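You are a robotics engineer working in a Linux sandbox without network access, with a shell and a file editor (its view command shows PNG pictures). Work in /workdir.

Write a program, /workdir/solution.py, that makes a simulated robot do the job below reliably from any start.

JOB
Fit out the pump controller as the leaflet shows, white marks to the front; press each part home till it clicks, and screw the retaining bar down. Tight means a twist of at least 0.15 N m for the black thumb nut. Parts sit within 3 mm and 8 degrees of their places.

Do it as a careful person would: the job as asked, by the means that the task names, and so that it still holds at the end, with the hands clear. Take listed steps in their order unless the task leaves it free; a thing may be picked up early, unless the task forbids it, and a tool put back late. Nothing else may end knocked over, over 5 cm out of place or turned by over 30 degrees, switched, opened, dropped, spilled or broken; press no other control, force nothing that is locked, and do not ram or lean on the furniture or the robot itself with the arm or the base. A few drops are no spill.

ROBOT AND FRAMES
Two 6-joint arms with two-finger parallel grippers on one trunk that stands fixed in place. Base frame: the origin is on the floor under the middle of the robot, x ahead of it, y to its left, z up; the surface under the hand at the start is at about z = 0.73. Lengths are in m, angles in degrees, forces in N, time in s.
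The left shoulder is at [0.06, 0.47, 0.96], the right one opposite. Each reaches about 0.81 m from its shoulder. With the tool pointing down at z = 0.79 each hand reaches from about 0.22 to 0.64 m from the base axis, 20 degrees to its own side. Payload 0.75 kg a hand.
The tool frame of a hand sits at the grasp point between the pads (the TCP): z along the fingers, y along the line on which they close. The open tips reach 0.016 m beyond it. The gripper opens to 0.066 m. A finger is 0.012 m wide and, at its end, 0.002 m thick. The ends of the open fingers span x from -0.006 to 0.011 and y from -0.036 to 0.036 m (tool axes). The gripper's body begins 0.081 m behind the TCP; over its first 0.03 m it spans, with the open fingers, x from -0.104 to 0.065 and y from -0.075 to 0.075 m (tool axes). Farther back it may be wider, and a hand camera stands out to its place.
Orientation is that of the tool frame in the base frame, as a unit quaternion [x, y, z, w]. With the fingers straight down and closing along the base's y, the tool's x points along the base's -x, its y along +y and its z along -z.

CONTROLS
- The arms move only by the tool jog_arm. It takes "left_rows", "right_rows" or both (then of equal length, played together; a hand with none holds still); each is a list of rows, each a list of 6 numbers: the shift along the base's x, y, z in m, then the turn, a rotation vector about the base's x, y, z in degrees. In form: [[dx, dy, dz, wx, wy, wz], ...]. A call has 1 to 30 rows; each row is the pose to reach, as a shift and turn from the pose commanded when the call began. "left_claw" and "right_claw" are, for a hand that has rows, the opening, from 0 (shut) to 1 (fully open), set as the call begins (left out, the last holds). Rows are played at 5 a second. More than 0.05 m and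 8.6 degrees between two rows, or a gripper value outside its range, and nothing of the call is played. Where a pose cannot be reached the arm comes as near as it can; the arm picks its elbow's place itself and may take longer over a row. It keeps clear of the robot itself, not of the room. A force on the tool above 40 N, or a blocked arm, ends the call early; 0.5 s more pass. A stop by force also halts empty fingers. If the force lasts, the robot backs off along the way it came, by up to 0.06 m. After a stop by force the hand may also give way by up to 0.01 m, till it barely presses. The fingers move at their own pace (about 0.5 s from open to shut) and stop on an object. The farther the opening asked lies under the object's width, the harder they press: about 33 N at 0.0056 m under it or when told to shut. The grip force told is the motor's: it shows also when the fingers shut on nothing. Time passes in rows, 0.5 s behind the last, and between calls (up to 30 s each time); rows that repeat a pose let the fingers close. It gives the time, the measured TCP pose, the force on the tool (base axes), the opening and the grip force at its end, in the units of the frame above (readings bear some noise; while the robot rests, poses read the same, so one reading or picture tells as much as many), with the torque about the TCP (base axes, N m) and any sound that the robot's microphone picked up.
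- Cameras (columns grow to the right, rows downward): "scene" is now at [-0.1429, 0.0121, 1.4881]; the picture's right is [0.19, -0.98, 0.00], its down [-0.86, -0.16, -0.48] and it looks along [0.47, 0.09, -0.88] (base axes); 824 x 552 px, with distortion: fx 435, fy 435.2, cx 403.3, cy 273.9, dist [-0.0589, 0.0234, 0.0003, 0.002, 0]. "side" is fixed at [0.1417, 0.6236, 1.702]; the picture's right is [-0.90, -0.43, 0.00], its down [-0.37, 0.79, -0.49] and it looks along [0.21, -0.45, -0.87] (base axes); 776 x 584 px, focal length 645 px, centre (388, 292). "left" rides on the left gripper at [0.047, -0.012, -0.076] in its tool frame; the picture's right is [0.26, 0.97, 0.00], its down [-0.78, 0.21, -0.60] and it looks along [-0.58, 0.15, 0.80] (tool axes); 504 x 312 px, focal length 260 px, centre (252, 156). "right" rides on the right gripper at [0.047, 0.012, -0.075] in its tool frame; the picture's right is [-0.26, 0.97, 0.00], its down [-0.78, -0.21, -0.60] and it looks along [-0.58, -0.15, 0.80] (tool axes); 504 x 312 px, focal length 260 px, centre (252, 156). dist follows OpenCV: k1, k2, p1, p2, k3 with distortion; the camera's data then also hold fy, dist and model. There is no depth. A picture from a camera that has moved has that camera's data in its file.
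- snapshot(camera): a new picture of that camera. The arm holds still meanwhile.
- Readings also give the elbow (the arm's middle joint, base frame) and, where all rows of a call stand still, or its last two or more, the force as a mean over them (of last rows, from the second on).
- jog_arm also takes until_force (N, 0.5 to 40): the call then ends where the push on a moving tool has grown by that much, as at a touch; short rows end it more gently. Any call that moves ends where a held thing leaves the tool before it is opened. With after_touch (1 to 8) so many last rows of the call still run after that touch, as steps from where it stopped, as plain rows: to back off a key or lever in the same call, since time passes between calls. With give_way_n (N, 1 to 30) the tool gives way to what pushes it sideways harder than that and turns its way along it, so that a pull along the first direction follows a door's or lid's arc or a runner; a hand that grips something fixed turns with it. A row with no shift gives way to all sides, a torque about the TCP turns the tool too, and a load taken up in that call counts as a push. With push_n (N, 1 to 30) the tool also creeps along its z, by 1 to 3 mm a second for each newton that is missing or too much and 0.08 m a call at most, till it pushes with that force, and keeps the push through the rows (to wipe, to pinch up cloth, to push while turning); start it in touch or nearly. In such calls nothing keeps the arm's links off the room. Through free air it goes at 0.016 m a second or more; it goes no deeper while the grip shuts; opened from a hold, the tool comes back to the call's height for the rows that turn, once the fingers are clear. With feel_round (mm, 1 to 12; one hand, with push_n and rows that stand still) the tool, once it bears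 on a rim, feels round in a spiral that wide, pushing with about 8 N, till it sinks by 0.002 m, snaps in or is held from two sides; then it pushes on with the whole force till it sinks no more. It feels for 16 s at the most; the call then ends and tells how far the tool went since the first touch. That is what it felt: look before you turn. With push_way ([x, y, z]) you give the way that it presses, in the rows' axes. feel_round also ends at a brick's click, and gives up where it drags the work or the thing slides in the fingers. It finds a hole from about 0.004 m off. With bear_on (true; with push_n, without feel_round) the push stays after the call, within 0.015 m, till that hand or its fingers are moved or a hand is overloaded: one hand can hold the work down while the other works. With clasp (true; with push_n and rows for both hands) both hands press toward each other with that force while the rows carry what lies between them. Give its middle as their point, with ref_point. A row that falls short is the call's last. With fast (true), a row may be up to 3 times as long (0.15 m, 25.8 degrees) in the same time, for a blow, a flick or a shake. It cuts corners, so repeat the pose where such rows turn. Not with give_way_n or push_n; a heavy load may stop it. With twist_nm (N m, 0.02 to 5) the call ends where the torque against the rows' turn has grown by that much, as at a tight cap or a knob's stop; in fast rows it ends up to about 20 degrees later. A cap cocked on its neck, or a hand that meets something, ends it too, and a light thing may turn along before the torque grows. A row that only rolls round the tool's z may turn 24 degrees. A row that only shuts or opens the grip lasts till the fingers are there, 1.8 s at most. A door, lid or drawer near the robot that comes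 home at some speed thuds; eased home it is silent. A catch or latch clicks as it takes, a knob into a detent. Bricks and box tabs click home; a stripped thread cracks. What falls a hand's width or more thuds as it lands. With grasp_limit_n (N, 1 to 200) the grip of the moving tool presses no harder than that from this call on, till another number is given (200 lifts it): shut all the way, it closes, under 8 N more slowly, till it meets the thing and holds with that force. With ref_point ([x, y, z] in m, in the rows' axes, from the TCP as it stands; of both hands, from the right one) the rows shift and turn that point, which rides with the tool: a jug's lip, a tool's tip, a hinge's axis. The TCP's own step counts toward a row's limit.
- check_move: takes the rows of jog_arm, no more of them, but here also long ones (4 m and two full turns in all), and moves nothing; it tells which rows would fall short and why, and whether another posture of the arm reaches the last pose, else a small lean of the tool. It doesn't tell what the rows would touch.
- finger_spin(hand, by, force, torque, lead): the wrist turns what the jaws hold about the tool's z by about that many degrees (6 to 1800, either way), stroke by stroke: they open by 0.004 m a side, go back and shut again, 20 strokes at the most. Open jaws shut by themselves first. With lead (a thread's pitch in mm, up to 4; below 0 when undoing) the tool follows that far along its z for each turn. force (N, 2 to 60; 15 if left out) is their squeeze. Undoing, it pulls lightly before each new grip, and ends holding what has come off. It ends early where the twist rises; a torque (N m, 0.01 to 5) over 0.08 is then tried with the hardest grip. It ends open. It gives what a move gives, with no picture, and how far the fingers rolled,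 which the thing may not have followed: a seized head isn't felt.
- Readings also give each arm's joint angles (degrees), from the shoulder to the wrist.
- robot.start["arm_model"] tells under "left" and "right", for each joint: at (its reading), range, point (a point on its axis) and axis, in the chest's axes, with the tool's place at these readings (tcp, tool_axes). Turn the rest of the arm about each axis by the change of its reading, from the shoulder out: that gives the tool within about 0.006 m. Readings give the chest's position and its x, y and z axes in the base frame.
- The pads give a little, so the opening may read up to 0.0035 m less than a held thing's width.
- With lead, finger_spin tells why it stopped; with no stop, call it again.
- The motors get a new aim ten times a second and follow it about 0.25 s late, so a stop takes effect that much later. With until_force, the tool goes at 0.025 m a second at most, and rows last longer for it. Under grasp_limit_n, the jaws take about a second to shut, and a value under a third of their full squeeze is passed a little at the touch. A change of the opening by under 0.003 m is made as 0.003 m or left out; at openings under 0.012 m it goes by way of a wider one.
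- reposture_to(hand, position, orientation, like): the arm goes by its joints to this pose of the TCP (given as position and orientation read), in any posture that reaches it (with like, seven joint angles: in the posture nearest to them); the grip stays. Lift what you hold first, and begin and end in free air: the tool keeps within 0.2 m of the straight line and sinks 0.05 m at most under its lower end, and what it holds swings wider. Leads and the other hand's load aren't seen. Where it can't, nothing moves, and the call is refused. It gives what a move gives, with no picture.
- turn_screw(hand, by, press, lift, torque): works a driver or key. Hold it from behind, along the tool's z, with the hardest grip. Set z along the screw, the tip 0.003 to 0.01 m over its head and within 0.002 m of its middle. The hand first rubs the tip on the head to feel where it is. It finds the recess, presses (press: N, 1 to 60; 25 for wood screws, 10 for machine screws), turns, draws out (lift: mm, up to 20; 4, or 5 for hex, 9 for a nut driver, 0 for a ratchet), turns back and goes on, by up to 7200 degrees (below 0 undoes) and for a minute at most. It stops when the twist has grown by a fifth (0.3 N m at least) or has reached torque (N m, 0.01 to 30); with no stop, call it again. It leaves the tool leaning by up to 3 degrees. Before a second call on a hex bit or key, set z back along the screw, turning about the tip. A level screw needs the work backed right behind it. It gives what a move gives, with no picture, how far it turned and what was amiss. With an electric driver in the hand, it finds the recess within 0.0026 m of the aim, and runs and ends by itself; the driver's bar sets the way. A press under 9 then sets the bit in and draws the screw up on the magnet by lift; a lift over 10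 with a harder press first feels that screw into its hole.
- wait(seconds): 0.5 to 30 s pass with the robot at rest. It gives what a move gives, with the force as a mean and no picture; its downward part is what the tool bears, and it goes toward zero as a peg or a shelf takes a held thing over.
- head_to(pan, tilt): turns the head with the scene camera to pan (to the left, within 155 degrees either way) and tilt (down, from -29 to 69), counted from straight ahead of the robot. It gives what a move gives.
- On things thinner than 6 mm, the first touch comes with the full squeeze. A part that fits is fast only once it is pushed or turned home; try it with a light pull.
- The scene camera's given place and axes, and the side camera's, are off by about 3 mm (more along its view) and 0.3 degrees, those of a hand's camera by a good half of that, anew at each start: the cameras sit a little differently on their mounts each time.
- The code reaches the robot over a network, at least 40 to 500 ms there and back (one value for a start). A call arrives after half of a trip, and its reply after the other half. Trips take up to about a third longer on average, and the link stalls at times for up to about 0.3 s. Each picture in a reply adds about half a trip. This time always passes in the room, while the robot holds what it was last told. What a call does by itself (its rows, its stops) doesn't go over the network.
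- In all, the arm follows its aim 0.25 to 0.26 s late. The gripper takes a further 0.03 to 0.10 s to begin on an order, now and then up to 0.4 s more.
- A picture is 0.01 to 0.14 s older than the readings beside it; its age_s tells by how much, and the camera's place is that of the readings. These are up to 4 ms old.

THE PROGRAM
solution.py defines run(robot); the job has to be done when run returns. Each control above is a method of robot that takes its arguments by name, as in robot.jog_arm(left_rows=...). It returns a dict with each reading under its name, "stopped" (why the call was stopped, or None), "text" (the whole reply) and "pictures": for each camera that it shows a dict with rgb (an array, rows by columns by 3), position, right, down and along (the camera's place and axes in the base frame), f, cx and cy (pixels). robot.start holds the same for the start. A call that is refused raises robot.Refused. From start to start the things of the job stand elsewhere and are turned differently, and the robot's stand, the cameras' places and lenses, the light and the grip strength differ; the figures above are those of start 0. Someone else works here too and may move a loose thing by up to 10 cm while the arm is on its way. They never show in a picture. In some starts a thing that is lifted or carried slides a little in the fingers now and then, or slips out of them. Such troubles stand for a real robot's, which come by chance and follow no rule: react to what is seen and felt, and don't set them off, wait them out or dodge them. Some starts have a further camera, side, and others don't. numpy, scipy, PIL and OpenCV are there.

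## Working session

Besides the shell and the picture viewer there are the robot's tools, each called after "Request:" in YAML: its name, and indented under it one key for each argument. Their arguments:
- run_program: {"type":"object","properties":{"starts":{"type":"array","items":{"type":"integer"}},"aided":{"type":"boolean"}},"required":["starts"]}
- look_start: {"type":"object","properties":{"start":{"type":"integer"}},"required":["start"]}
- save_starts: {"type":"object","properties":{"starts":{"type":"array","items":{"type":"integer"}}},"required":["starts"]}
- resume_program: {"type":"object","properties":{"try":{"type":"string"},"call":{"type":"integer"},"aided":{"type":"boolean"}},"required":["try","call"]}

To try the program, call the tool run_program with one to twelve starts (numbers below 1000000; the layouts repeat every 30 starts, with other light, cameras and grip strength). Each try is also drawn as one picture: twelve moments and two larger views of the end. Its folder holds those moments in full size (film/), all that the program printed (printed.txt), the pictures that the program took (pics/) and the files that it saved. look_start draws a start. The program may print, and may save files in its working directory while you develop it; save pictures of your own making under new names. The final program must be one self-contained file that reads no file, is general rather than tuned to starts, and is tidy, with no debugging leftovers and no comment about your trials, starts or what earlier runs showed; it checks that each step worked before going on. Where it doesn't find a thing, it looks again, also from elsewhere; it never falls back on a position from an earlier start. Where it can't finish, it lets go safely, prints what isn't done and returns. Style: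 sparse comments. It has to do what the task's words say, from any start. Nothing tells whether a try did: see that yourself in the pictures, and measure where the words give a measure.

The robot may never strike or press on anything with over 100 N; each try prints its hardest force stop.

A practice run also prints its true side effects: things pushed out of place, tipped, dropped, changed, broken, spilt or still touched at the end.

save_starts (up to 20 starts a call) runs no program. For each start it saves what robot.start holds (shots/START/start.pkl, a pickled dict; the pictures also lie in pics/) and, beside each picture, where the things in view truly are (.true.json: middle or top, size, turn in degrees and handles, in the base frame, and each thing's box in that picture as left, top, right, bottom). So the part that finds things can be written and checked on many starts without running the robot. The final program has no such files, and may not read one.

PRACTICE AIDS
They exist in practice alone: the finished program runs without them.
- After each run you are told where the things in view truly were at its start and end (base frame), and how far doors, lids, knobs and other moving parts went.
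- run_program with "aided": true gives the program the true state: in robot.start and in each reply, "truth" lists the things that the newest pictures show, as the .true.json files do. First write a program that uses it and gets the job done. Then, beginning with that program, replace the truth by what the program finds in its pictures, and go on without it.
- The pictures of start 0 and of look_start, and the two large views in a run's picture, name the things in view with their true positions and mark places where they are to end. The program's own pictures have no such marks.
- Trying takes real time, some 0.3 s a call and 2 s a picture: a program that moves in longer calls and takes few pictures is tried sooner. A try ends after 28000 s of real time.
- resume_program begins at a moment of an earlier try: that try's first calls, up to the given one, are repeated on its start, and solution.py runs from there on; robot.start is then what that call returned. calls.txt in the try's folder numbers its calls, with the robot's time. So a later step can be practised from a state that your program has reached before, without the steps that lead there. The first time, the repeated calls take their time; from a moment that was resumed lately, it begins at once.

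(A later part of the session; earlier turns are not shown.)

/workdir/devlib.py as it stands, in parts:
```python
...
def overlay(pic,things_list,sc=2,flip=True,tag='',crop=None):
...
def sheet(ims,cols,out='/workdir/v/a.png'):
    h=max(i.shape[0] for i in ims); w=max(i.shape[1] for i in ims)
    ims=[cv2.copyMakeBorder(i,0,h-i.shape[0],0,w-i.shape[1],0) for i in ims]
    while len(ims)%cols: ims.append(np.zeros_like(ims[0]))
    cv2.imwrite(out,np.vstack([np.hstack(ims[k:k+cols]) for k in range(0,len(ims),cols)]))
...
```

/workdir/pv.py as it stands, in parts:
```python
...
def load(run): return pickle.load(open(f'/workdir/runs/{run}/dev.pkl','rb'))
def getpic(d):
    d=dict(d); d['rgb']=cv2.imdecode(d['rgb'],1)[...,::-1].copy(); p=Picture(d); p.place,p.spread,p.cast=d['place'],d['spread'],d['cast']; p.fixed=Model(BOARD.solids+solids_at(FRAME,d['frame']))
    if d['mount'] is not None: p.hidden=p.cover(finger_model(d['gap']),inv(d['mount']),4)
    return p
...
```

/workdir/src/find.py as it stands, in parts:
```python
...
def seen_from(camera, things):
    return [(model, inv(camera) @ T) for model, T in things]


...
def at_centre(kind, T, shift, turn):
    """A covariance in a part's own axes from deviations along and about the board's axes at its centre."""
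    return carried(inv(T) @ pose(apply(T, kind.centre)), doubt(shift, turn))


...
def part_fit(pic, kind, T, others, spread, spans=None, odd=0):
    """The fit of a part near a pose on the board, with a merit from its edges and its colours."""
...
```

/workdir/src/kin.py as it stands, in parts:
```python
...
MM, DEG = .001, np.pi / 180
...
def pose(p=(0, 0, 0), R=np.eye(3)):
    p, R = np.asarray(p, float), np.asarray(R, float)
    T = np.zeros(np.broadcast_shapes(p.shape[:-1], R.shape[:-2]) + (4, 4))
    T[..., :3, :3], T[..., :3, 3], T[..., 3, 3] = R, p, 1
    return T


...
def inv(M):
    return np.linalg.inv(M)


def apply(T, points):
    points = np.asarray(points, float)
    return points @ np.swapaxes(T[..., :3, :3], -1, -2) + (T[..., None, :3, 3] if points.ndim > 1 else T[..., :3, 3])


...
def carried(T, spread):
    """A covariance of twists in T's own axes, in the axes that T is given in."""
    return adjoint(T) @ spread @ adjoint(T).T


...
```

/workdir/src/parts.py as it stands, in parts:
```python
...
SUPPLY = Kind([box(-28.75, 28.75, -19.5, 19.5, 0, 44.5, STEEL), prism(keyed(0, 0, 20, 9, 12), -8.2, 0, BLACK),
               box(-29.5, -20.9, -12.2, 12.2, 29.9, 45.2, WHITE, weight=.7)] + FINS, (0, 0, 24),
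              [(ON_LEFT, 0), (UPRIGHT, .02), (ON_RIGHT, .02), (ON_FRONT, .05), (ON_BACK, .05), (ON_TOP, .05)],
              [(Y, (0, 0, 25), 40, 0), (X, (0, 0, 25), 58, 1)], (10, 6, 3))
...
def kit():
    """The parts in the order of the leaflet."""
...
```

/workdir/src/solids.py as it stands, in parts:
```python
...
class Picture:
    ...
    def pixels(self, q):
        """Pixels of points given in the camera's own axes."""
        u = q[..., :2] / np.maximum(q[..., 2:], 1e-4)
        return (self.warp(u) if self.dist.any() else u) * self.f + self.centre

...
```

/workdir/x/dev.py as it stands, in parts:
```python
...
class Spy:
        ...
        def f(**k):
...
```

```bash
cd /workdir; ls runs/034; cat lg.py | head -30; cat x/dev.py; cat x/full.py; cat pv.py; cat t5.py
```

```text
import sys,re
# lg.py run from to [skip regex]
L=open(f'/workdir/runs/{sys.argv[1]}/log.txt').read().split('\n')
a,b=int(sys.argv[2]),int(sys.argv[3]); skip=sys.argv[4] if len(sys.argv)>4 else r'study p\d+ firm.*moved 0\.|confirm.*True'
for l in L:
    m=re.match(r'\s*(\d+)\s+(\d+) (.*)',l)
    if m and a<=int(m[1])<=b and not (skip and re.search(skip,l)):
        s=re.sub(r'\s+',' ',m[3]).replace('[ ','[').replace(' ]',']').replace('. ',' ').replace("the right tool went since the first touch",'went').replace("the left tool went since the first touch",'went').replace('; the commanded pose is now the measured one','')
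        print(m[1],s[:int(sys.argv[5]) if len(sys.argv)>5 else 150])
import sys, pickle, time, traceback, base64, zlib, copy
np.set_printoptions(suppress=True,linewidth=200,precision=2)
class Spy:
    def __init__(s, r): s.r=r; s.start=r.start; s.Refused=r.Refused; s.calls=[]; s.lastpic=None; s.n0=0; s.truth=r.start.get('truth')
    @property
    def n(s): return s.n0+len(s.calls)
    def __getattr__(s, n):
        def f(**k):
            try: a=getattr(s.r,n)(**k)
            except s.r.Refused as e:
                s.calls.append((n,k,{'refused':str(e)})); log('REFUSED',n,str(e)[:150]); raise
            if n=='snapshot': s.lastpic=dict(a['pictures'][k['camera']],cam=k['camera'])
            if 'truth' in a: s.truth=a['truth']
            s.calls.append((n,k,{x:v for x,v in a.items() if x not in('pictures','truth')}))
            if a.get('stopped'): log('stopped',a['stopped'])
            return a
        return f
D=type('D',(),{})(); D.lines=[]; D.pics=[]; D.points={}; D.extra=[]
def log(*a):
    D.lines.append('%4d %4.0f '%(D.spy.n,time.time()-D.t0)+' '.join(('%.2f'%x if isinstance(x,(float,np.floating)) else str(x)) for x in a))
def tw(A,B): return np.round(unscrew(inv(A)@B)/np.r_[[MM]*3,[DEG]*3],1)
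def err(A,B): return np.round(np.r_[(B-A)[:3,3]/MM,turn_between(A,B)/DEG],1)
def state(b):
    return dict(n=D.spy.n,base=b.base,frame=b.frame,frame_doubt=b.frame_doubt,busy=b.busy and b.busy.hand,
      things=[{k:v for k,v in vars(t).items() if k not in('kind','stands','shunned')} for t in b.things],
      arms={h:dict({k:v for k,v in vars(a).items() if k not in('robot','sense','thing','reply')},sense=vars(a.sense),thing=a.thing and b.things.index(a.thing)) for h,a in b.arms.items()})
def checkpoint(b,tag):
    D.points[D.spy.n]=(tag,pickle.dumps(state(b))); log('## point',tag)
def restore(cls,spy,blob):
    s=pickle.loads(zlib.decompress(base64.b64decode(blob))); b=cls.__new__(cls); b.robot=spy; b.base=s['base']; b.things=kit(); b.arms={}; spy.n0=s['n']
    b.frame=s.get('frame',pose()); b.frame_doubt=s.get('frame_doubt',doubt([2,2,0],[0,0,.6])); 
    for t,v in zip(b.things,s['things']): vars(t).update(v)
    b.rebuild()
    for h,v in s['arms'].items():
        a=Arm.__new__(Arm); a.clicks=0; vars(a).update(v); a.robot=spy; a.sense=Sense.__new__(Sense); vars(a.sense).update(v['sense']); a.thing=None if v['thing'] is None else b.things[v['thing']]; a.reply=spy.start; b.arms[h]=a
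    b.busy=b.arms.get(s['busy']); return b
def wrap(cls,name,after):
    f=getattr(cls,name)
    def g(self,*a,**k):
        r=f(self,*a,**k); after(self,r,*a,**k); return r
    setattr(cls,name,g)
def keep(b,pic,arm=None):
    d=dict(D.spy.lastpic); d['rgb']=cv2.imencode('.jpg',np.ascontiguousarray(d['rgb'][...,2::-1]),[1,96,cv2.IMWRITE_JPEG_SAMPLING_FACTOR,cv2.IMWRITE_JPEG_SAMPLING_FACTOR_444])[1]
    D.pics.append(dict(d,n=D.spy.n,place=pic.place,spread=pic.spread,cast=pic.cast,mount=arm and arm.sense.mount,gap=arm and arm.gap,tag='',show=[],poses=[t.pose for t in b.things],base=b.base,frame=b.frame,done=[t.done for t in b.things]))
def a_look(b,pic,arm):
    keep(b,pic,arm); f=pic.fit
    if not pic.placed or f.surprise>12: log('  look p%d'%(len(D.pics)-1),pic.placed,f.score,f.length,f.surprise)
def a_confirm(b,ok,pic,t,*k):
    f=b.last_fit; D.pics[-1]['show'].append((b.things.index(t),f.on_board)); D.pics[-1]['tag']+=' conf'
    log('  confirm p%d'%(len(D.pics)-1),t.name,'ROUGH' if ok and t.rough else ok,f.score,f.colour,f.merit,np.round(apply(f.on_board,t.kind.centre)/MM,1),'up',f.on_board[2,:3].round(2))
def a_study(b,moved,arm,*k):
    f,l=b.both; D.pics[-1]['show'].append((b.things.index(arm.thing),D.pics[-1]['place']@b.last_fit.pose)); D.pics[-1]['tag']+=' study'
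    log('  study p%d'%(len(D.pics)-1),'firm' if b.last_fit is f else 'LOOSE' if b.last_fit is l else 'FLIPPED',f.score,f.surprise,l.score,'moved',moved,tw(f.pose,l.pose) if b.last_fit is l else '','gap %.1f'%(arm.gap/MM),tiperr(arm) if abs(tiperr(arm)[:3]).max()<90 else '')
def a_plan(p,r):
    count,total,path,grips,it=p.report; H=len(p.holds); prev=p.thing.pose; d=[]
    for (seat,T),g in zip(path,grips):
        h=p.holds[g%H]; tl=lambda A:-1 if A is None else np.arccos(-(A@h)[2,2])/DEG
        d.append('%s w%.0f c%.1f %.0f>%.0f(%s)'%('LR'[g//H],p.widths[g%H]/MM,p.costs[g%H],tl(prev),tl(T),'seat' if seat else '%d,%d %s'%(T[0,3]/MM,T[1,3]/MM,'up' if T[2,2]>.9 else 'ly'))); prev=T
    log('plan',p.thing.name,count,total,*d)
wrap(Bench,'look',a_look); wrap(Bench,'overview',lambda b,pic,*k:keep(b,pic)); wrap(Bench,'confirm',a_confirm); wrap(Handler,'study',a_study); wrap(Planner,'next_step',a_plan)
def said(arm): return [l for l in arm.reply['text'].split('\n') if not l.startswith(('time','left_','right_','chest','head','left j','right j','stops so'))]
def tiperr(arm):
    T=arm.tool@arm.grasp; tip=arm.thing.kind.tips.mean(0); seat=arm.thing.seat
    return np.round(np.r_[(apply(T,tip)-apply(seat,tip))/MM,turn_between(seat,T)/DEG],1)
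def a_rise(b,r,pic,t):
    D.pics[-1]['show'].append((b.things.index(t),pic.place@b.last_fit.pose)); D.pics[-1]['tag']+=' rise'
    log('  rise p%d'%(len(D.pics)-1),t.name,r and r/MM,b.last_fit.score,err(t.seat,pic.place@b.last_fit.pose))
wrap(Fitter,'bear',lambda b,r,arm,force:log('  bear',force,tiperr(arm),arm.force,said(arm) or ''))
wrap(Fitter,'line_up',lambda b,r,arm,*k,**kw:log(' lined',tiperr(arm)))
wrap(Fitter,'into_socket',lambda b,r,arm,o:log(' IN',r,tiperr(arm)))
wrap(Fitter,'into_slot',lambda b,r,arm,o:log(' IN',r,tiperr(arm)))
wrap(Finisher,'onto_studs',lambda b,r,arm,o:log(' IN',r,tiperr(arm),b.height(arm)/MM))
wrap(Fitter,'push',lambda b,r,arm:log(' pushed',arm.clicks,tiperr(arm)))
wrap(Fitter,'fetch',lambda b,r,t:checkpoint(b,'over '+t.name))
wrap(Fitter,'rise',a_rise)
wrap(Bench,'follow_frame',lambda b,r,pic:log('  frame',b.frame_fit.score,b.frame_fit.length,b.frame_fit.surprise,err(pose(),b.frame)[[0,1,5]],np.sqrt(b.frame_doubt[0,0])/MM))
wrap(Arm,'feel',lambda a,r,*k:log('  feel',tiperr(a),a.force,said(a)))
wrap(Fitter,'poke',lambda b,r,arm,*k:log('POKED',arm.clicks))
wrap(Handler,'pick',lambda b,r,arm,*k:log('picked',arm.thing is not None,arm.gap/MM,arm.grip))
wrap(Finisher,'best_stroke',lambda b,r,t:log('stroke',r[0].hand,np.arccos(-r[1][2,2])/DEG,r[2][0],r[2][-1]))
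wrap(Finisher,'turn',lambda b,r,arm,nut,hold,*k,**o:'twist_nm' in o and log('  turned',o['twist_nm'],k[0][0],err(nut.seat,arm.tool@inv(hold)),arm.force,'tw',arm.twist,arm.gap/MM,arm.grip,said(arm) or ''))
wrap(Job,'place',lambda b,r,t,a:t.placed and checkpoint(b,'released'))
wrap(Job,'install',lambda b,r,t:checkpoint(b,'done '+t.name))
wrap(Job,'back_off',lambda b,r:log('BACK OFF',sys.exc_info()[1]))
_next=Planner.next_step
def next_step(p):
    try: return _next(p)
    except Trouble: D.extra.append(('plan',state(D.b),D.b.things.index(p.thing))); raise
Planner.next_step=next_step
BLOB=None
def begin(robot,cls):
    D.spy=Spy(robot); D.t0=time.time()
    if BLOB: D.b=restore(cls,D.spy,BLOB); return D.b
    b=D.b=cls(D.spy); b.set_up(); log('set up',b.base[:3,3],[t.name for t in b.things if t.pose is None]); return b
_route=Arm.route
def route(a,T,room,gap):
    try: return _route(a,T,room,gap)
    except Trouble: log('NO ROUTE'); D.extra.append(('route',state(D.b),a.hand,T)); raise
Arm.route=route
def end():
    with contextlib.suppress(Exception): checkpoint(D.b,'end')
    open('log.txt','w').write('\n'.join(D.lines)+'\n')
    pickle.dump(dict(pics=D.pics,points=D.points,calls=D.spy.calls,n0=D.spy.n0,extra=D.extra),open('dev.pkl','wb'))
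    print(D.spy.n,'calls',round(time.time()-D.t0),'s')
def run(robot):
    b=None
    try:
        b=begin(robot,Job)
        if not BLOB:
            for t in b.things:
                if not t.stands:
                    with contextlib.suppress(Trouble): b.find(t)
            checkpoint(b,'surveyed')
        for t in b.things:
            if not t.done: b.install(t)
    except Trouble as e: log('FAILED',e)
    except Exception: log('CRASH',traceback.format_exc()[-700:].replace('\n','|'))
    try: b.clear_hands()
    except Trouble as e: log('FAILED',e)
    except Exception: log('CRASH',traceback.format_exc()[-700:].replace('\n','|'))
    end(); print('not done',[t.name for t in b.things if not t.done][:1])
from devlib import *
# pv.py run cols scale [cropmm] idx...   (idx like 5 or 3-9)
def load(run): return pickle.load(open(f'/workdir/runs/{run}/dev.pkl','rb'))
def getpic(d):
    d=dict(d); d['rgb']=cv2.imdecode(d['rgb'],1)[...,::-1].copy(); p=Picture(d); p.place,p.spread,p.cast=d['place'],d['spread'],d['cast']; p.fixed=Model(BOARD.solids+solids_at(FRAME,d['frame']))
    if d['mount'] is not None: p.hidden=p.cover(finger_model(d['gap']),inv(d['mount']),4)
    return p
if __name__=='__main__':
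    K=kit(); ims=[]; cols,sc,crop=int(sys.argv[1]),float(sys.argv[2]),int(sys.argv[3])
    for a in sys.argv[4:]:
        if 'start' in a: R=load(a); name=a; continue
        r=[int(x) for x in a.split('-')]
        for k in range(r[0],min(r[-1]+1,len(R['pics']))):
            d=R['pics'][k]; p=getpic(d); shown={i:T for i,T in d['show']}
            others=[(K[i].kind.model,T) for i,T in enumerate(d['poses']) if T is not None and i not in shown]
            L=[seen_from(p.place,[(K[i].kind.model,T),(p.fixed,pose())]+others) for i,T in shown.items()][-1:]
            if sc>0: L.append(seen_from(p.place,[(p.fixed,pose())]+others+[(K[i].kind.model,T) for i,T in shown.items()]))
            c=None
            if crop and shown:
                i,T=d['show'][-1]; c=(np.clip(p.pixels(apply(inv(p.place)@T,K[i].kind.centre)),0,p.size),crop)
            ims.append(overlay(p,L,sc=abs(sc),flip=d['cam']!='scene',crop=c,tag=f'{name[4:]} p{k} n{d["n"]}'+d['tag']))
    sheet(ims,cols)
from pv import *
import copy
def restore(s):
    b=Job.__new__(Job); b.base=s['base']; b.things=kit(); b.arms={}
    b.frame=s['frame']; b.frame_doubt=s['frame_doubt']; 
    for t,v in zip(b.things,s['things']): vars(t).update(v)
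    b.rebuild()
    for h,v in s['arms'].items():
        a=Arm.__new__(Arm); a.clicks=0; vars(a).update(v); a.sense=Sense.__new__(Sense); vars(a.sense).update(v['sense']); a.thing=None if v['thing'] is None else b.things[v['thing']]; b.arms[h]=a
    b.busy=b.arms.get(s['busy']); return b
def show(P,th):
    count,total,path,grips,it=P.report; H=len(P.holds); prev=th.pose; d=[]
    for (seat,T),g in zip(path,grips):
        h=P.holds[g%H]; tl=lambda A:-1 if A is None else np.arccos(-(A@h)[2,2])/DEG
        d.append('%s w%.0f c%.1f %.0f>%.0f(%s)'%('LR'[g//H],P.widths[g%H]/MM,P.costs[g%H],tl(prev),tl(T),'seat' if seat else '%d,%d %s'%(T[0,3]/MM,T[1,3]/MM,'up' if T[2,2]>.9 else 'ly'))); prev=T
    print(th.name,count,'%.1f'%total,' '.join(d))
if __name__=='__main__':
    R=load(sys.argv[1])
    for e in R['extra'][:1]:
        print(e[0]); b=restore(e[1]); th=b.things[e[2]]; print(th.pose,th.centre)
        P=Planner(b,th)
        first=P.rate(th.pose[None],True,50); print(np.isfinite(first).sum((0,2)))
        try: P.next_step()
        except Trouble as x: print(x)
        show(P,th)ls: cannot access 'runs/034': No such file or directory
```

```bash
cd /workdir; ls runs | tail -15; python lg.py 034_start9 0 9999 'NOTHING' 170 | grep -n -i -E 'moved (1[0-9]|[3-9])\.' | head; python lg.py 034_start14 0 9999 'NOTHING' 170 | grep -n -i -E 'moved (1[0-9]|[3-9])\.' | head
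```

```text
033_start1
033_start10
033_start14
034_start1
034_start10
034_start11
034_start12
034_start14
034_start2
034_start3
034_start5
034_start6
034_start7
034_start8
034_start9
219:321  study p92 LOOSE 0.15 0.67 0.39 moved 14.44 [3.8 -3.6 -11.9 -2 -2.4 -0.7] gap 13.0 
222:324  study p93 LOOSE 0.33 10.83 0.57 moved 9.09 [-2.5 1 -7.2 1 0.9 0.2] gap 12.8 [-5.4 2.8 63.1 1.3 1.1 0.9]
178:289  study p79 LOOSE 0.23 5.79 0.74 moved 18.82 [0.1 -0.6 -17.8 -0.5 0.3 -1.2] gap 13.0 
332:520  study p151 LOOSE 0.42 1.60 0.64 moved 3.31 [1.9 -1.1 -2.1 -1 0.2 0.] gap 13.0 
```

```bash
cd /workdir; python lg.py 034_start9 310 400 'frame' 170 | head -50; echo; python lg.py 034_start14 280 340 'frame' 170 | head -40
```

```text
310 ## point released
311  rise p89 yellow card 0 0.67 [-0 -0.1 -0.4 -0.4 -0 0.3]
311 ## point done yellow card
313  confirm p90 blue card True 0.61 0.48 0.83 [26.7 312.1 58.2] up [-0.01 0.03 1.]
313 plan blue card 0 0.88 L w14 c0.0 2>0(seat)
315  confirm p91 blue card True 0.44 0.61 0.74 [26.6 311.4 58.3] up [-0.01 0.03 1.]
321  study p92 LOOSE 0.15 0.67 0.39 moved 14.44 [3.8 -3.6 -11.9 -2 -2.4 -0.7] gap 13.0 
321 picked True 13.00 32.70
321 plan blue card 0 0.48 L w14 c0.0 -1>3(seat)
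324  study p93 LOOSE 0.33 10.83 0.57 moved 9.09 [-2.5 1 -7.2 1 0.9 0.2] gap 12.8 [-5.4 2.8 63.1 1.3 1.1 0.9]
324 plan blue card 0 0.42 L w14 c0.0 -1>2(seat)
326  study p94 firm 0.55 0.31 0.56 moved 0.65 gap 12.8 [-1.8 1.5 70.2 0.7 0.2 -0.1]
326 ## point over blue card
328  study p95 firm 0.54 0.15 0.54 moved 0.32 gap 12.8 [2.4 -2.2 66.4 -0.4 -5.2 -0.1]
330 stopped stopped (left hand): the held thing left the tool
335  confirm p98 blue card False 0.45 0.33 0.49 [12.9 92.6 29.2] up [-0 1 0.07]
337  confirm p99 blue card False 0.15 0.16 0.21 [42.1 55 44.7] up [0.08 0.99 -0.09]
341  confirm p101 blue card False 0.44 0.32 0.50 [27 94.1 29.3] up [0 1 0.07]
352  confirm p105 blue card False 0.27 0.11 0.29 [18.7 50.4 43.3] up [-0.07 -1 0.02]
359  confirm p107 blue card False 0.32 0.27 0.38 [-2.6 84.4 44.8] up [-0.24 0.97 0.05]
362  confirm p108 blue card False 0.30 0.09 0.18 [23.7 -43.1 29.2] up [0 -1 0.06]
376  confirm p112 blue card False 0.19 0.02 0.13 [-105.1 196.6 16.9] up [-0.04 0.99 0.14]
381  confirm p114 blue card False 0.22 0.11 0.20 [17 14.2 44.2] up [0.05 -1 0.09]
393  confirm p118 blue card False 0.36 0.21 0.31 [-0.1 51.4 29.3] up [-0 -1 0.07]

282  confirm p77 red card True 0.71 0.37 0.89 [24.3 262.4 57.9] up [-0 0.04 1.]
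282 plan red card 0 0.52 L w14 c0.0 2>0(seat)
284  confirm p78 red card True 0.75 0.52 1.01 [24.4 263 57.7] up [0 0.05 1.]
289  study p79 LOOSE 0.23 5.79 0.74 moved 18.82 [0.1 -0.6 -17.8 -0.5 0.3 -1.2] gap 13.0 
289 picked True 13.00 33.40
289 plan red card 0 0.20 L w14 c0.0 -1>1(seat)
291  study p80 firm 0.76 0.52 0.76 moved 0.73 gap 13.0 [-0 0.3 71.4 0.2 -0.5 0.]
291 ## point over red card
292 stopped stopped in row 3 (left hand): the held thing left the tool
313  confirm p89 red card False 0.43 0.12 0.40 [-9.3 83.3 47.] up [0.16 -0.99 -0.02]
315  confirm p90 red card False 0.39 0.15 0.42 [-3.5 6.1 42.2] up [-0.08 1 -0.01]
318  confirm p91 red card False 0.33 0.05 0.25 [-49.5 240.5 5.1] up [-0 1 0.07]
320  confirm p92 red card False 0.45 0.16 0.42 [-11.1 100.5 28.8] up [-0 1 0.07]
328  confirm p95 red card False 0.59 0.08 0.35 [14.3 141.1 5.1] up [-0 1 0.07]
331  look p96 False 0.40 2934 0.35
336  confirm p98 red card False 0.27 0.13 0.32 [26.8 264 58.1] up [0 0.01 1.]
339  look p99 False 0.39 2646 0.56
```

```bash
cd /workdir; for r in runs/03[2-4]_start*; do r=${r#runs/}; python lg.py $r 0 9999 'NOTHING' 150 | awk -v r=$r '/ plan /{name=$3" "$4} /moved ([1-9][0-9]|[3-9])\./ && !/FLIPPED/{print r, name, $0} /left the tool/{print r, name, $0}' | cut -c1-150; done | head -70
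```

```text
032_start0 supply module 318 stopped stopped in row 16 (right hand): the held thing left the tool
032_start0 red card 371  study p101 LOOSE 0.19 6.25 0.73 moved 13.25 [-1.3 -0 -14.2 -0.3 0.5 -0.7] gap 12.9 
032_start0 yellow card 402  study p111 LOOSE 0.24 7.89 0.72 moved 15.97 [-0.9 0.9 -14.7 -0.2 1.2 -0.7] gap 12.9 
032_start0 blue card 436  study p122 LOOSE 0.55 1.31 0.60 moved 3.92 [2.6 0 0.1 0 -1.6 0.2] gap 12.9 [2.8 3.1 69.5 0.1 -2.4 0.8]
032_start0 left thumb 746 stopped stopped in row 8 (left hand): the held thing left the tool
032_start0 left thumb 746  turned [11 3.6 3.4 -0.5 -1.5 -1.5] [2.2 -1.9 1.1] tw 0.01 0.00 5.70 ['stopped in row 8 (left hand): the held thing left the
032_start0 right thumb 905 stopped stopped in row 12 (left hand): the held thing left the tool
032_start0 right thumb 905  turned [10.4 -5.7 2.9 -1.1 -2.4 -46.5] [0.4 1.2 -3.] tw -0.02 0.00 21.70 ['stopped in row 12 (left hand): the held thing l
032_start1 orange card 494  study p139 LOOSE 0.63 0.19 0.70 moved 9.56 [8.4 -1.1 -0.4 -0.6 -4.8 0.6] gap 13.0 [8.7 -0.9 44.1 -1.1 -5.1 0.9]
032_start1 left thumb 772 stopped stopped in row 11 (left hand): the held thing left the tool
032_start10 blue card 384  study p106 LOOSE 0.50 1.57 0.56 moved 5.40 [3.8 1.1 0.6 0.6 -2.2 0.4] gap 12.9 [4.3 2.8 70.7 1.1 -2.3 1.2]
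032_start10 left thumb 694 stopped stopped in row 10 (left hand): the held thing left the tool
032_start10 left thumb 694  turned [5.9 -0.7 0.6 -0.3 -1.3 -22.6] [1.2 -0.2 -0.1] tw 0.06 0.00 5.80 ['stopped in row 10 (left hand): the held thing le
032_start10 left thumb 709 stopped stopped in row 3 (left hand): the held thing left the tool
032_start10 left thumb 794  study p208 LOOSE 0.06 1.22 0.17 moved 10.51 [2 -7.5 4.4 -16.3 -4.1 -0.] gap 23.2 
032_start10 left thumb 818  study p212 LOOSE 0.06 0.36 0.22 moved 4.95 [1.2 -3.5 0.8 -0.1 -0.2 0.3] gap 20.1 
032_start10 left thumb 820  study p213 LOOSE 0.15 0.15 0.24 moved 4.35 [-0.8 3.4 2.7 16.3 4 0.2] gap 20.1 
032_start12 green plug 33  study p12 LOOSE 0.60 0.30 0.69 moved 3.98 [2.7 -0.1 0.9 -0.3 -5.2 0.2] gap 29.6 
032_start14 blue card 332  study p96 LOOSE 0.40 4.93 0.55 moved 7.07 [2.2 -0.2 -4.6 0.4 -1.6 0.8] gap 13.0 [2.3 0.1 65.2 -0.1 -2 0.8]
032_start14 retaining bar 427  study p125 LOOSE 0.62 4.81 0.74 moved 10.83 [0.4 6.6 -1.2 2.3 -0.9 0.5] gap 17.0 [0.5 -6.9 37.5 -3.9 0.4 0.1]
032_start14 retaining bar 430  study p126 LOOSE 0.68 4.16 0.74 moved 7.20 [0.5 -4.8 -2.2 -0 1.1 0.] gap 17.0 
032_start14 left thumb 468  study p140 LOOSE 0.31 3.32 0.68 moved 3.61 [1.7 -4 -4.9 1.6 0.4 -1.3] gap 22.1 
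032_start14 left thumb 584 stopped stopped in row 12 (left hand): the held thing left the tool
032_start14 left thumb 584  turned [6.7 -2.6 1.9 -0.2 -1.4 -18.] [0.3 -0.5 -0.4] tw 0.03 0.00 25.90 ['stopped in row 12 (left hand): the held thing le
032_start14 left thumb 614 stopped stopped in row 24 (left hand): the held thing left the tool
032_start14 left thumb 1209  study p403 LOOSE 0.54 0.45 0.66 moved 4.47 [-0.9 -4.3 5.2 -7 2.7 -0.6] gap 21.1 [2.8 0.5 16.4 -7.7 -2.9 71.2]
032_start14 left thumb 1276  study p425 LOOSE 0.44 1.67 0.70 moved 3.46 [1 3.6 -3.3 8.6 -3.2 0.8] gap 20.9 [-2.4 -17 26.7 2.8 -11.3 -107.2]
032_start14 left thumb 1281  study p427 LOOSE 0.57 0.31 0.62 moved 3.28 [-0.7 -4 3.9 -9 2.6 -0.9] gap 20.9 [3.4 0.1 15.9 -9.5 -3.8 65.]
032_start14 left thumb 1311  study p437 LOOSE 0.46 2.39 0.75 moved 3.92 [1 4.2 -3.9 9.5 -3.2 0.5] gap 20.9 [-3.8 -18.8 27.3 3.4 -12.2 -107.4]
032_start14 left thumb 1331  study p443 LOOSE 0.48 2.20 0.74 moved 4.08 [0.9 4.5 -5.1 5 -1.9 0.1] gap 21.1 [-4.9 -18.5 25.9 0.5 -6.4 -107.3]
032_start14 left thumb 1349  study p449 LOOSE 0.53 3.32 0.77 moved 3.42 [0.7 4.4 -4.1 6.1 -1.9 0.4] gap 20.9 [-7.2 -20.1 24.9 1.3 -7.7 -107.7]
032_start3 grey plug 94  study p28 LOOSE 0.55 14.30 0.66 moved 7.99 [0.9 0 0.3 0.1 -22.2 -0.1] gap 29.8 
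032_start3 grey plug 167  study p47 LOOSE 0.44 3.01 0.60 moved 4.26 [2.3 -0 1.3 -0 -6.1 0.4] gap 29.9 [-11.2 2.4 8.3 -0.8 -4.4 -0.9]
032_start3 supply module 342  study p88 LOOSE 0.29 13.61 0.66 moved 5.58 [2.4 0.3 0.1 -0 0.7 -2.] gap 40.3 
032_start3 yellow card 438  study p120 LOOSE 0.47 0.51 0.57 moved 13.92 [9.4 -1.9 5.6 -1.8 -5.9 0.9] gap 13.0 [8.3 -1.7 48.1 -1.7 -6.3 0.8]
032_start3 yellow card 440  study p121 LOOSE 0.54 4.14 0.64 moved 4.13 [-3 -0.5 1.7 -0.4 2.3 -0.3] gap 13.0 [5.2 -1.3 58.7 -1.9 -3.6 0.2]
032_start3 yellow card 456  study p124 LOOSE 0.48 9.69 0.57 moved 21.90 [-20.1 0.3 1.6 0.1 11.6 -0.8] gap 13.1 
032_start3 yellow card 465  study p126 LOOSE 0.33 3.00 0.40 moved 11.16 [-9.4 1.6 -1.1 0.9 5.9 0.] gap 13.1 
032_start3 yellow card 474  study p128 LOOSE 0.29 3.01 0.49 moved 37.90 [-28.3 5.2 -11.7 4.5 18 -2.6] gap 13.1 
032_start3 yellow card 490  study p133 LOOSE 0.58 17.37 0.61 moved 5.12 [-0.5 -0.9 -0.2 -0.6 0.3 0.] gap 13.0 [-4 -3.4 69.3 -0.9 1.7 -0.4]
032_start3 blue card 552  study p149 LOOSE 0.43 3.44 0.60 moved 12.65 [-8.7 -0.9 -3.1 -0.9 5.4 0.6] gap 13.0 
032_start3 black card 610  study p168 LOOSE 0.44 5.67 0.66 moved 11.09 [-5.9 1.7 -5.5 1.5 3.5 -0.4] gap 13.0 [-7 -0.8 67.6 0.5 3.7 -0.3]
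032_start3 black card 612  study p169 LOOSE 0.54 0.60 0.62 moved 14.68 [-12.7 -0.5 2 -0.4 7.2 -0.7] gap 13.0 [-13.1 0.6 73.9 0.4 7.5 -0.8]
032_start3 black card 614  study p170 LOOSE 0.59 7.87 0.63 moved 3.00 [-0.1 -0 -0.9 0.1 0.4 -0.] gap 13.0 [-1.4 0.2 65.5 0.2 1 -0.2]
032_start3 black card 616  study p171 LOOSE 0.58 0.18 0.65 moved 20.78 [18 4.2 -1.4 2.2 -10.9 -0.] gap 13.0 [18.3 3.7 67.1 1.7 -16.1 -0.3]
032_start3 black card 628  study p175 LOOSE 0.42 3.48 0.59 moved 21.38 [-16.6 -4.2 3.5 -2.4 8.9 0.2] gap 13.0 [-13.6 -0.6 53.8 -1.4 9.7 -0.4]
032_start3 black card 634  study p178 LOOSE 0.52 6.21 0.60 moved 3.92 [-0.9 -0.1 -1.1 0.1 1.1 -0.1] gap 13.0 [1.9 0 63.5 -0.1 -3.2 -0.4]
032_start3 black card 636  study p179 LOOSE 0.56 0.17 0.61 moved 11.35 [10.5 0.2 0.6 0 -7.3 0.8] gap 13.0 [11.5 0.3 67.2 -0.4 -12.1 0.8]
032_start3 black card 639  study p180 LOOSE 0.59 9.16 0.64 moved 5.02 [-0.6 -0.6 -0.5 -0.3 0.7 -0.2] gap 13.0 [-1 -0.1 65.6 -0.2 -2 -0.2]
032_start3 black card 641  study p181 LOOSE 0.54 10.74 0.58 moved 15.84 [17.4 5 -2.2 2.7 -10 -0.2] gap 13.0 [14.6 3.5 66.5 1.7 -12.6 -0.3]
032_start3 black card 644  study p182 LOOSE 0.39 7.76 0.51 moved 12.30 [-9.6 -1.3 2.9 -0.9 4.7 -0.3] gap 13.0 [-8.1 -0.7 49.7 -1.4 4.8 0.2]
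032_start3 black card 650  study p185 LOOSE 0.53 7.81 0.62 moved 4.93 [-0.6 -1.3 -0.6 -0.7 0.9 -0.1] gap 13.0 [-1.2 -0.5 65.7 -0.2 -2 -0.6]
032_start3 black card 652  study p186 LOOSE 0.49 2.07 0.55 moved 13.27 [11.6 4.7 -1.3 2.5 -7 -0.5] gap 13.0 [13.3 4.2 66.8 2.3 -11.4 -0.7]
032_start3 black card 658  study p188 LOOSE 0.55 0.44 0.63 moved 9.03 [-6 -4.1 1.5 -2.2 3.1 1.1] gap 13.0 [-4.7 -2.9 66.1 -2.3 -1.6 0.9]
032_start3 black card 668  study p190 LOOSE 0.40 0.58 0.49 moved 10.10 [7.6 3.5 -2.8 1.8 -3.5 -1.2] gap 13.0 [7 2.3 -3 1.7 -4.2 -1.3]
032_start3 orange card 684  study p195 LOOSE 0.28 2.24 0.58 moved 7.64 [-3.5 -0 -3 0.3 2.2 -0.3] gap 13.0 [-6.3 -0.4 66.8 0.1 2.9 -0.2]
032_start4 green plug 50  study p16 LOOSE 0.70 1.01 0.76 moved 5.84 [-3.2 0.3 -1.3 0.1 -6.3 -0.9] gap 29.7 
032_start4 grey plug 109  study p33 LOOSE 0.60 0.92 0.67 moved 3.82 [-2 0.2 -0.9 0.1 -5 -0.3] gap 29.7 [-84.4 -50.6 12.6 104.1 -46.5 94.4]
032_start4 left thumb 595 stopped stopped in row 11 (left hand): the held thing left the tool
032_start4 left thumb 595  turned [-3.3 6.8 0.1 1.1 -0.8 168.5] [-2.3 0.9 1.2] tw 0.06 0.00 25.40 ['stopped in row 11 (left hand): the held thing left
032_start4 left thumb 616 stopped stopped in row 12 (left hand): the held thing left the tool
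032_start4 left thumb 616  turned [-11 -15 0.2 -0.8 -0.1 -115.5] [-2 0.1 -0.7] tw 0.02 0.00 25.90 ['stopped in row 12 (left hand): the held thing left
032_start4 right thumb 763 stopped stopped in row 9 (left hand): the held thing left the tool
032_start4 right thumb 763  turned [14.8 1.6 4.9 -1 -1.9 -18.3] [-0.1 1.3 -1.3] tw -0.00 0.00 21.20 ['stopped in row 9 (left hand): the held thing lef
032_start9 green plug 34  study p12 LOOSE 0.63 7.75 0.68 moved 3.07 [-1 0.1 0.5 0.1 1.4 0.2] gap 29.8 
033_start0 retaining bar 18 stopped stopped in row 5 (left hand): the held thing left the tool
033_start0 retaining bar 59  study p19 firm 0.82 5.08 0.82 moved 3.23 gap 17.1 [-1 -1.2 9.7 -1.3 0 -0.4]
033_start0 retaining bar 131  study p46 LOOSE 0.69 1.53 0.83 moved 3.97 [-0 -0.4 -0.1 -1.2 0.2 -0.2] gap 17.1 [1 0.1 18.5 1.8 -0.4 0.1]
033_start10 retaining bar 36  study p11 firm 0.80 6.07 0.80 moved 3.78 gap 17.1 [-1.6 -0.7 2.6 2.3 0.9 -0.1]
033_start10 retaining bar 38  study p12 firm 0.79 6.18 0.80 moved 3.72 gap 17.1 [-6.9 -0.1 15 5.3 2.1 0.3]
```

```bash
cd /workdir; cat ed.py; cat devlib.py | head -60; python lg.py 034_start3 0 9999 'NOTHING' 150 | grep -n -i 'supply' | head -30
```

```text
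def sub(f,a,b):
    f='/workdir/'+f; s=open(f).read(); assert s.count(a)==1,(f,s.count(a),a); open(f,'w').write(s.replace(a,b))
def swap(f,start,end,new):
    """replaces from `start` up to (not including) `end`; end None = to the end of the file"""
    f='/workdir/'+f; s=open(f).read(); assert s.count(start)==1,(f,s.count(start),start); i=s.index(start); j=len(s) if end is None else s.index(end,i+1)
    open(f,'w').write(s[:i]+new+s[j:])
import pickle,sys,time,os
MODS=open('/workdir/src/ORDER').read().split()
for f in MODS: exec(compile(open(f'/workdir/src/{f}.py').read(),f'/workdir/src/{f}.py','exec'))
def overlay(pic,things_list,sc=2,flip=True,tag='',crop=None):
    im=cv2.resize(np.ascontiguousarray(pic.rgb[...,::-1]),None,fx=sc,fy=sc,interpolation=cv2.INTER_CUBIC)
    for k,things in enumerate(things_list):
        o=Outline(pic,things,most=4000)
        for p,c in zip(o.px,o.crease):
            u=np.rint((p+.5)*sc-.5).astype(int); im[u[1]:u[1]+1+(sc>2.5),u[0]:u[0]+1+(sc>2.5)]=[(255,0,255),(0,0,255),(255,255,0)][k%3] if not c else (0,255,255)
    if crop is not None:
        c,w=crop; im=cv2.getRectSubPix(im,(w,w),tuple(float(v) for v in np.rint((np.array(c)+.5)*sc)-.5))
    if flip: im=im[::-1,::-1].copy()
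    cv2.putText(im,tag,(4,14),0,0.45,(0,255,255),1)
    return im
def sheet(ims,cols,out='/workdir/v/a.png'):
    h=max(i.shape[0] for i in ims); w=max(i.shape[1] for i in ims)
    ims=[cv2.copyMakeBorder(i,0,h-i.shape[0],0,w-i.shape[1],0) for i in ims]
    while len(ims)%cols: ims.append(np.zeros_like(ims[0]))
    cv2.imwrite(out,np.vstack([np.hstack(ims[k:k+cols]) for k in range(0,len(ims),cols)]))
np.set_printoptions(suppress=True,linewidth=200,precision=3)
7:19  confirm p7 supply module True 0.46 0.71 0.80 [92.7 -385.1 32.5] up [0 -0 1.]
165:252 plan supply module 0 6.07 R w40 c0.0 35>35(seat)
166:255  confirm p70 supply module True 0.53 0.87 0.92 [90.7 -380.3 32.8] up [-0 -0.02 1.]
167:265  confirm p71 supply module False 0.17 0.66 0.50 [115.2 -398.7 19.5] up [-0 -1 0.]
169:267  confirm p72 supply module True 0.66 0.60 0.96 [128.4 -385.1 19.7] up [-0 -1 -0.]
170:268 BACK OFF no way was found to bring the supply module to its place
172:270 BACK OFF no way was found to bring the supply module to its place
174:271 BACK OFF no way was found to bring the supply module to its place
176:272 BACK OFF no way was found to bring the supply module to its place
178:273 FAILED no way was found to bring the supply module to its place
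```

```bash
cd /workdir; ls runs/034_start3 | head -20; cat > t10.py <<'EOF'
from pv import *
R=load('034_start3'); K=kit(); ims=[]
for k in (7,70):
    d=R['pics'][k]; p=getpic(d); T=[T for i,T in d['show'] if i==4][-1]
    others=[(p.fixed,pose())]
    for dy in (-.012,-.006,0,.006,.012):
        S=T@pose([0,dy,0]); f=part_fit(p,SUPPLY,S,others,at_centre(SUPPLY,S,[2,1.5,.3],[.5,.5,3])+carried(inv(S),p.spread))
        print(k,dy,'%.2f %.2f %.2f'%(f.score,f.colour,f.merit),apply(f.on_board,SUPPLY.centre)/MM,np.arctan2(f.on_board[1,0],f.on_board[0,0])/DEG)
        if abs(dy)<.01: ims.append(overlay(p,[seen_from(p.place,[(SUPPLY.model,f.on_board)]+others)],sc=1.6,crop=(p.pixels(apply(inv(p.place)@T,SUPPLY.centre)),330),tag=str(dy)))
sheet(ims,3)
EOF
python t10.py
```

```text
calls.txt
dev.pkl
film
film.png
log.txt
pics
printed.txt
solution.py
7 -0.012 0.38 0.61 0.65 [  94.821 -391.327   33.106] 25.2197895168331
7 -0.006 0.48 0.70 0.79 [  90.724 -386.526   33.086] 25.268480096964026
7 0 0.70 0.77 1.04 [  87.964 -380.886   32.887] 25.318832757208533
7 0.006 0.70 0.77 1.08 [  88.26  -380.437   32.546] 25.30218471977308
7 0.012 0.54 0.78 0.87 [  85.976 -374.559   32.385] 25.033480584378744
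70 -0.012 0.44 0.80 0.80 [  91.349 -386.84    33.092] 25.629394191464957
70 -0.006 0.56 0.87 0.96 [  88.782 -381.352   33.043] 25.59072921579826
70 0 0.56 0.87 0.99 [  88.847 -381.092   32.832] 25.58852765074991
70 0.006 0.53 0.83 0.93 [  86.318 -375.46    32.643] 25.40446161194989
70 0.012 0.50 0.79 0.83 [  83.436 -370.048   32.549] 25.36631589395259
```

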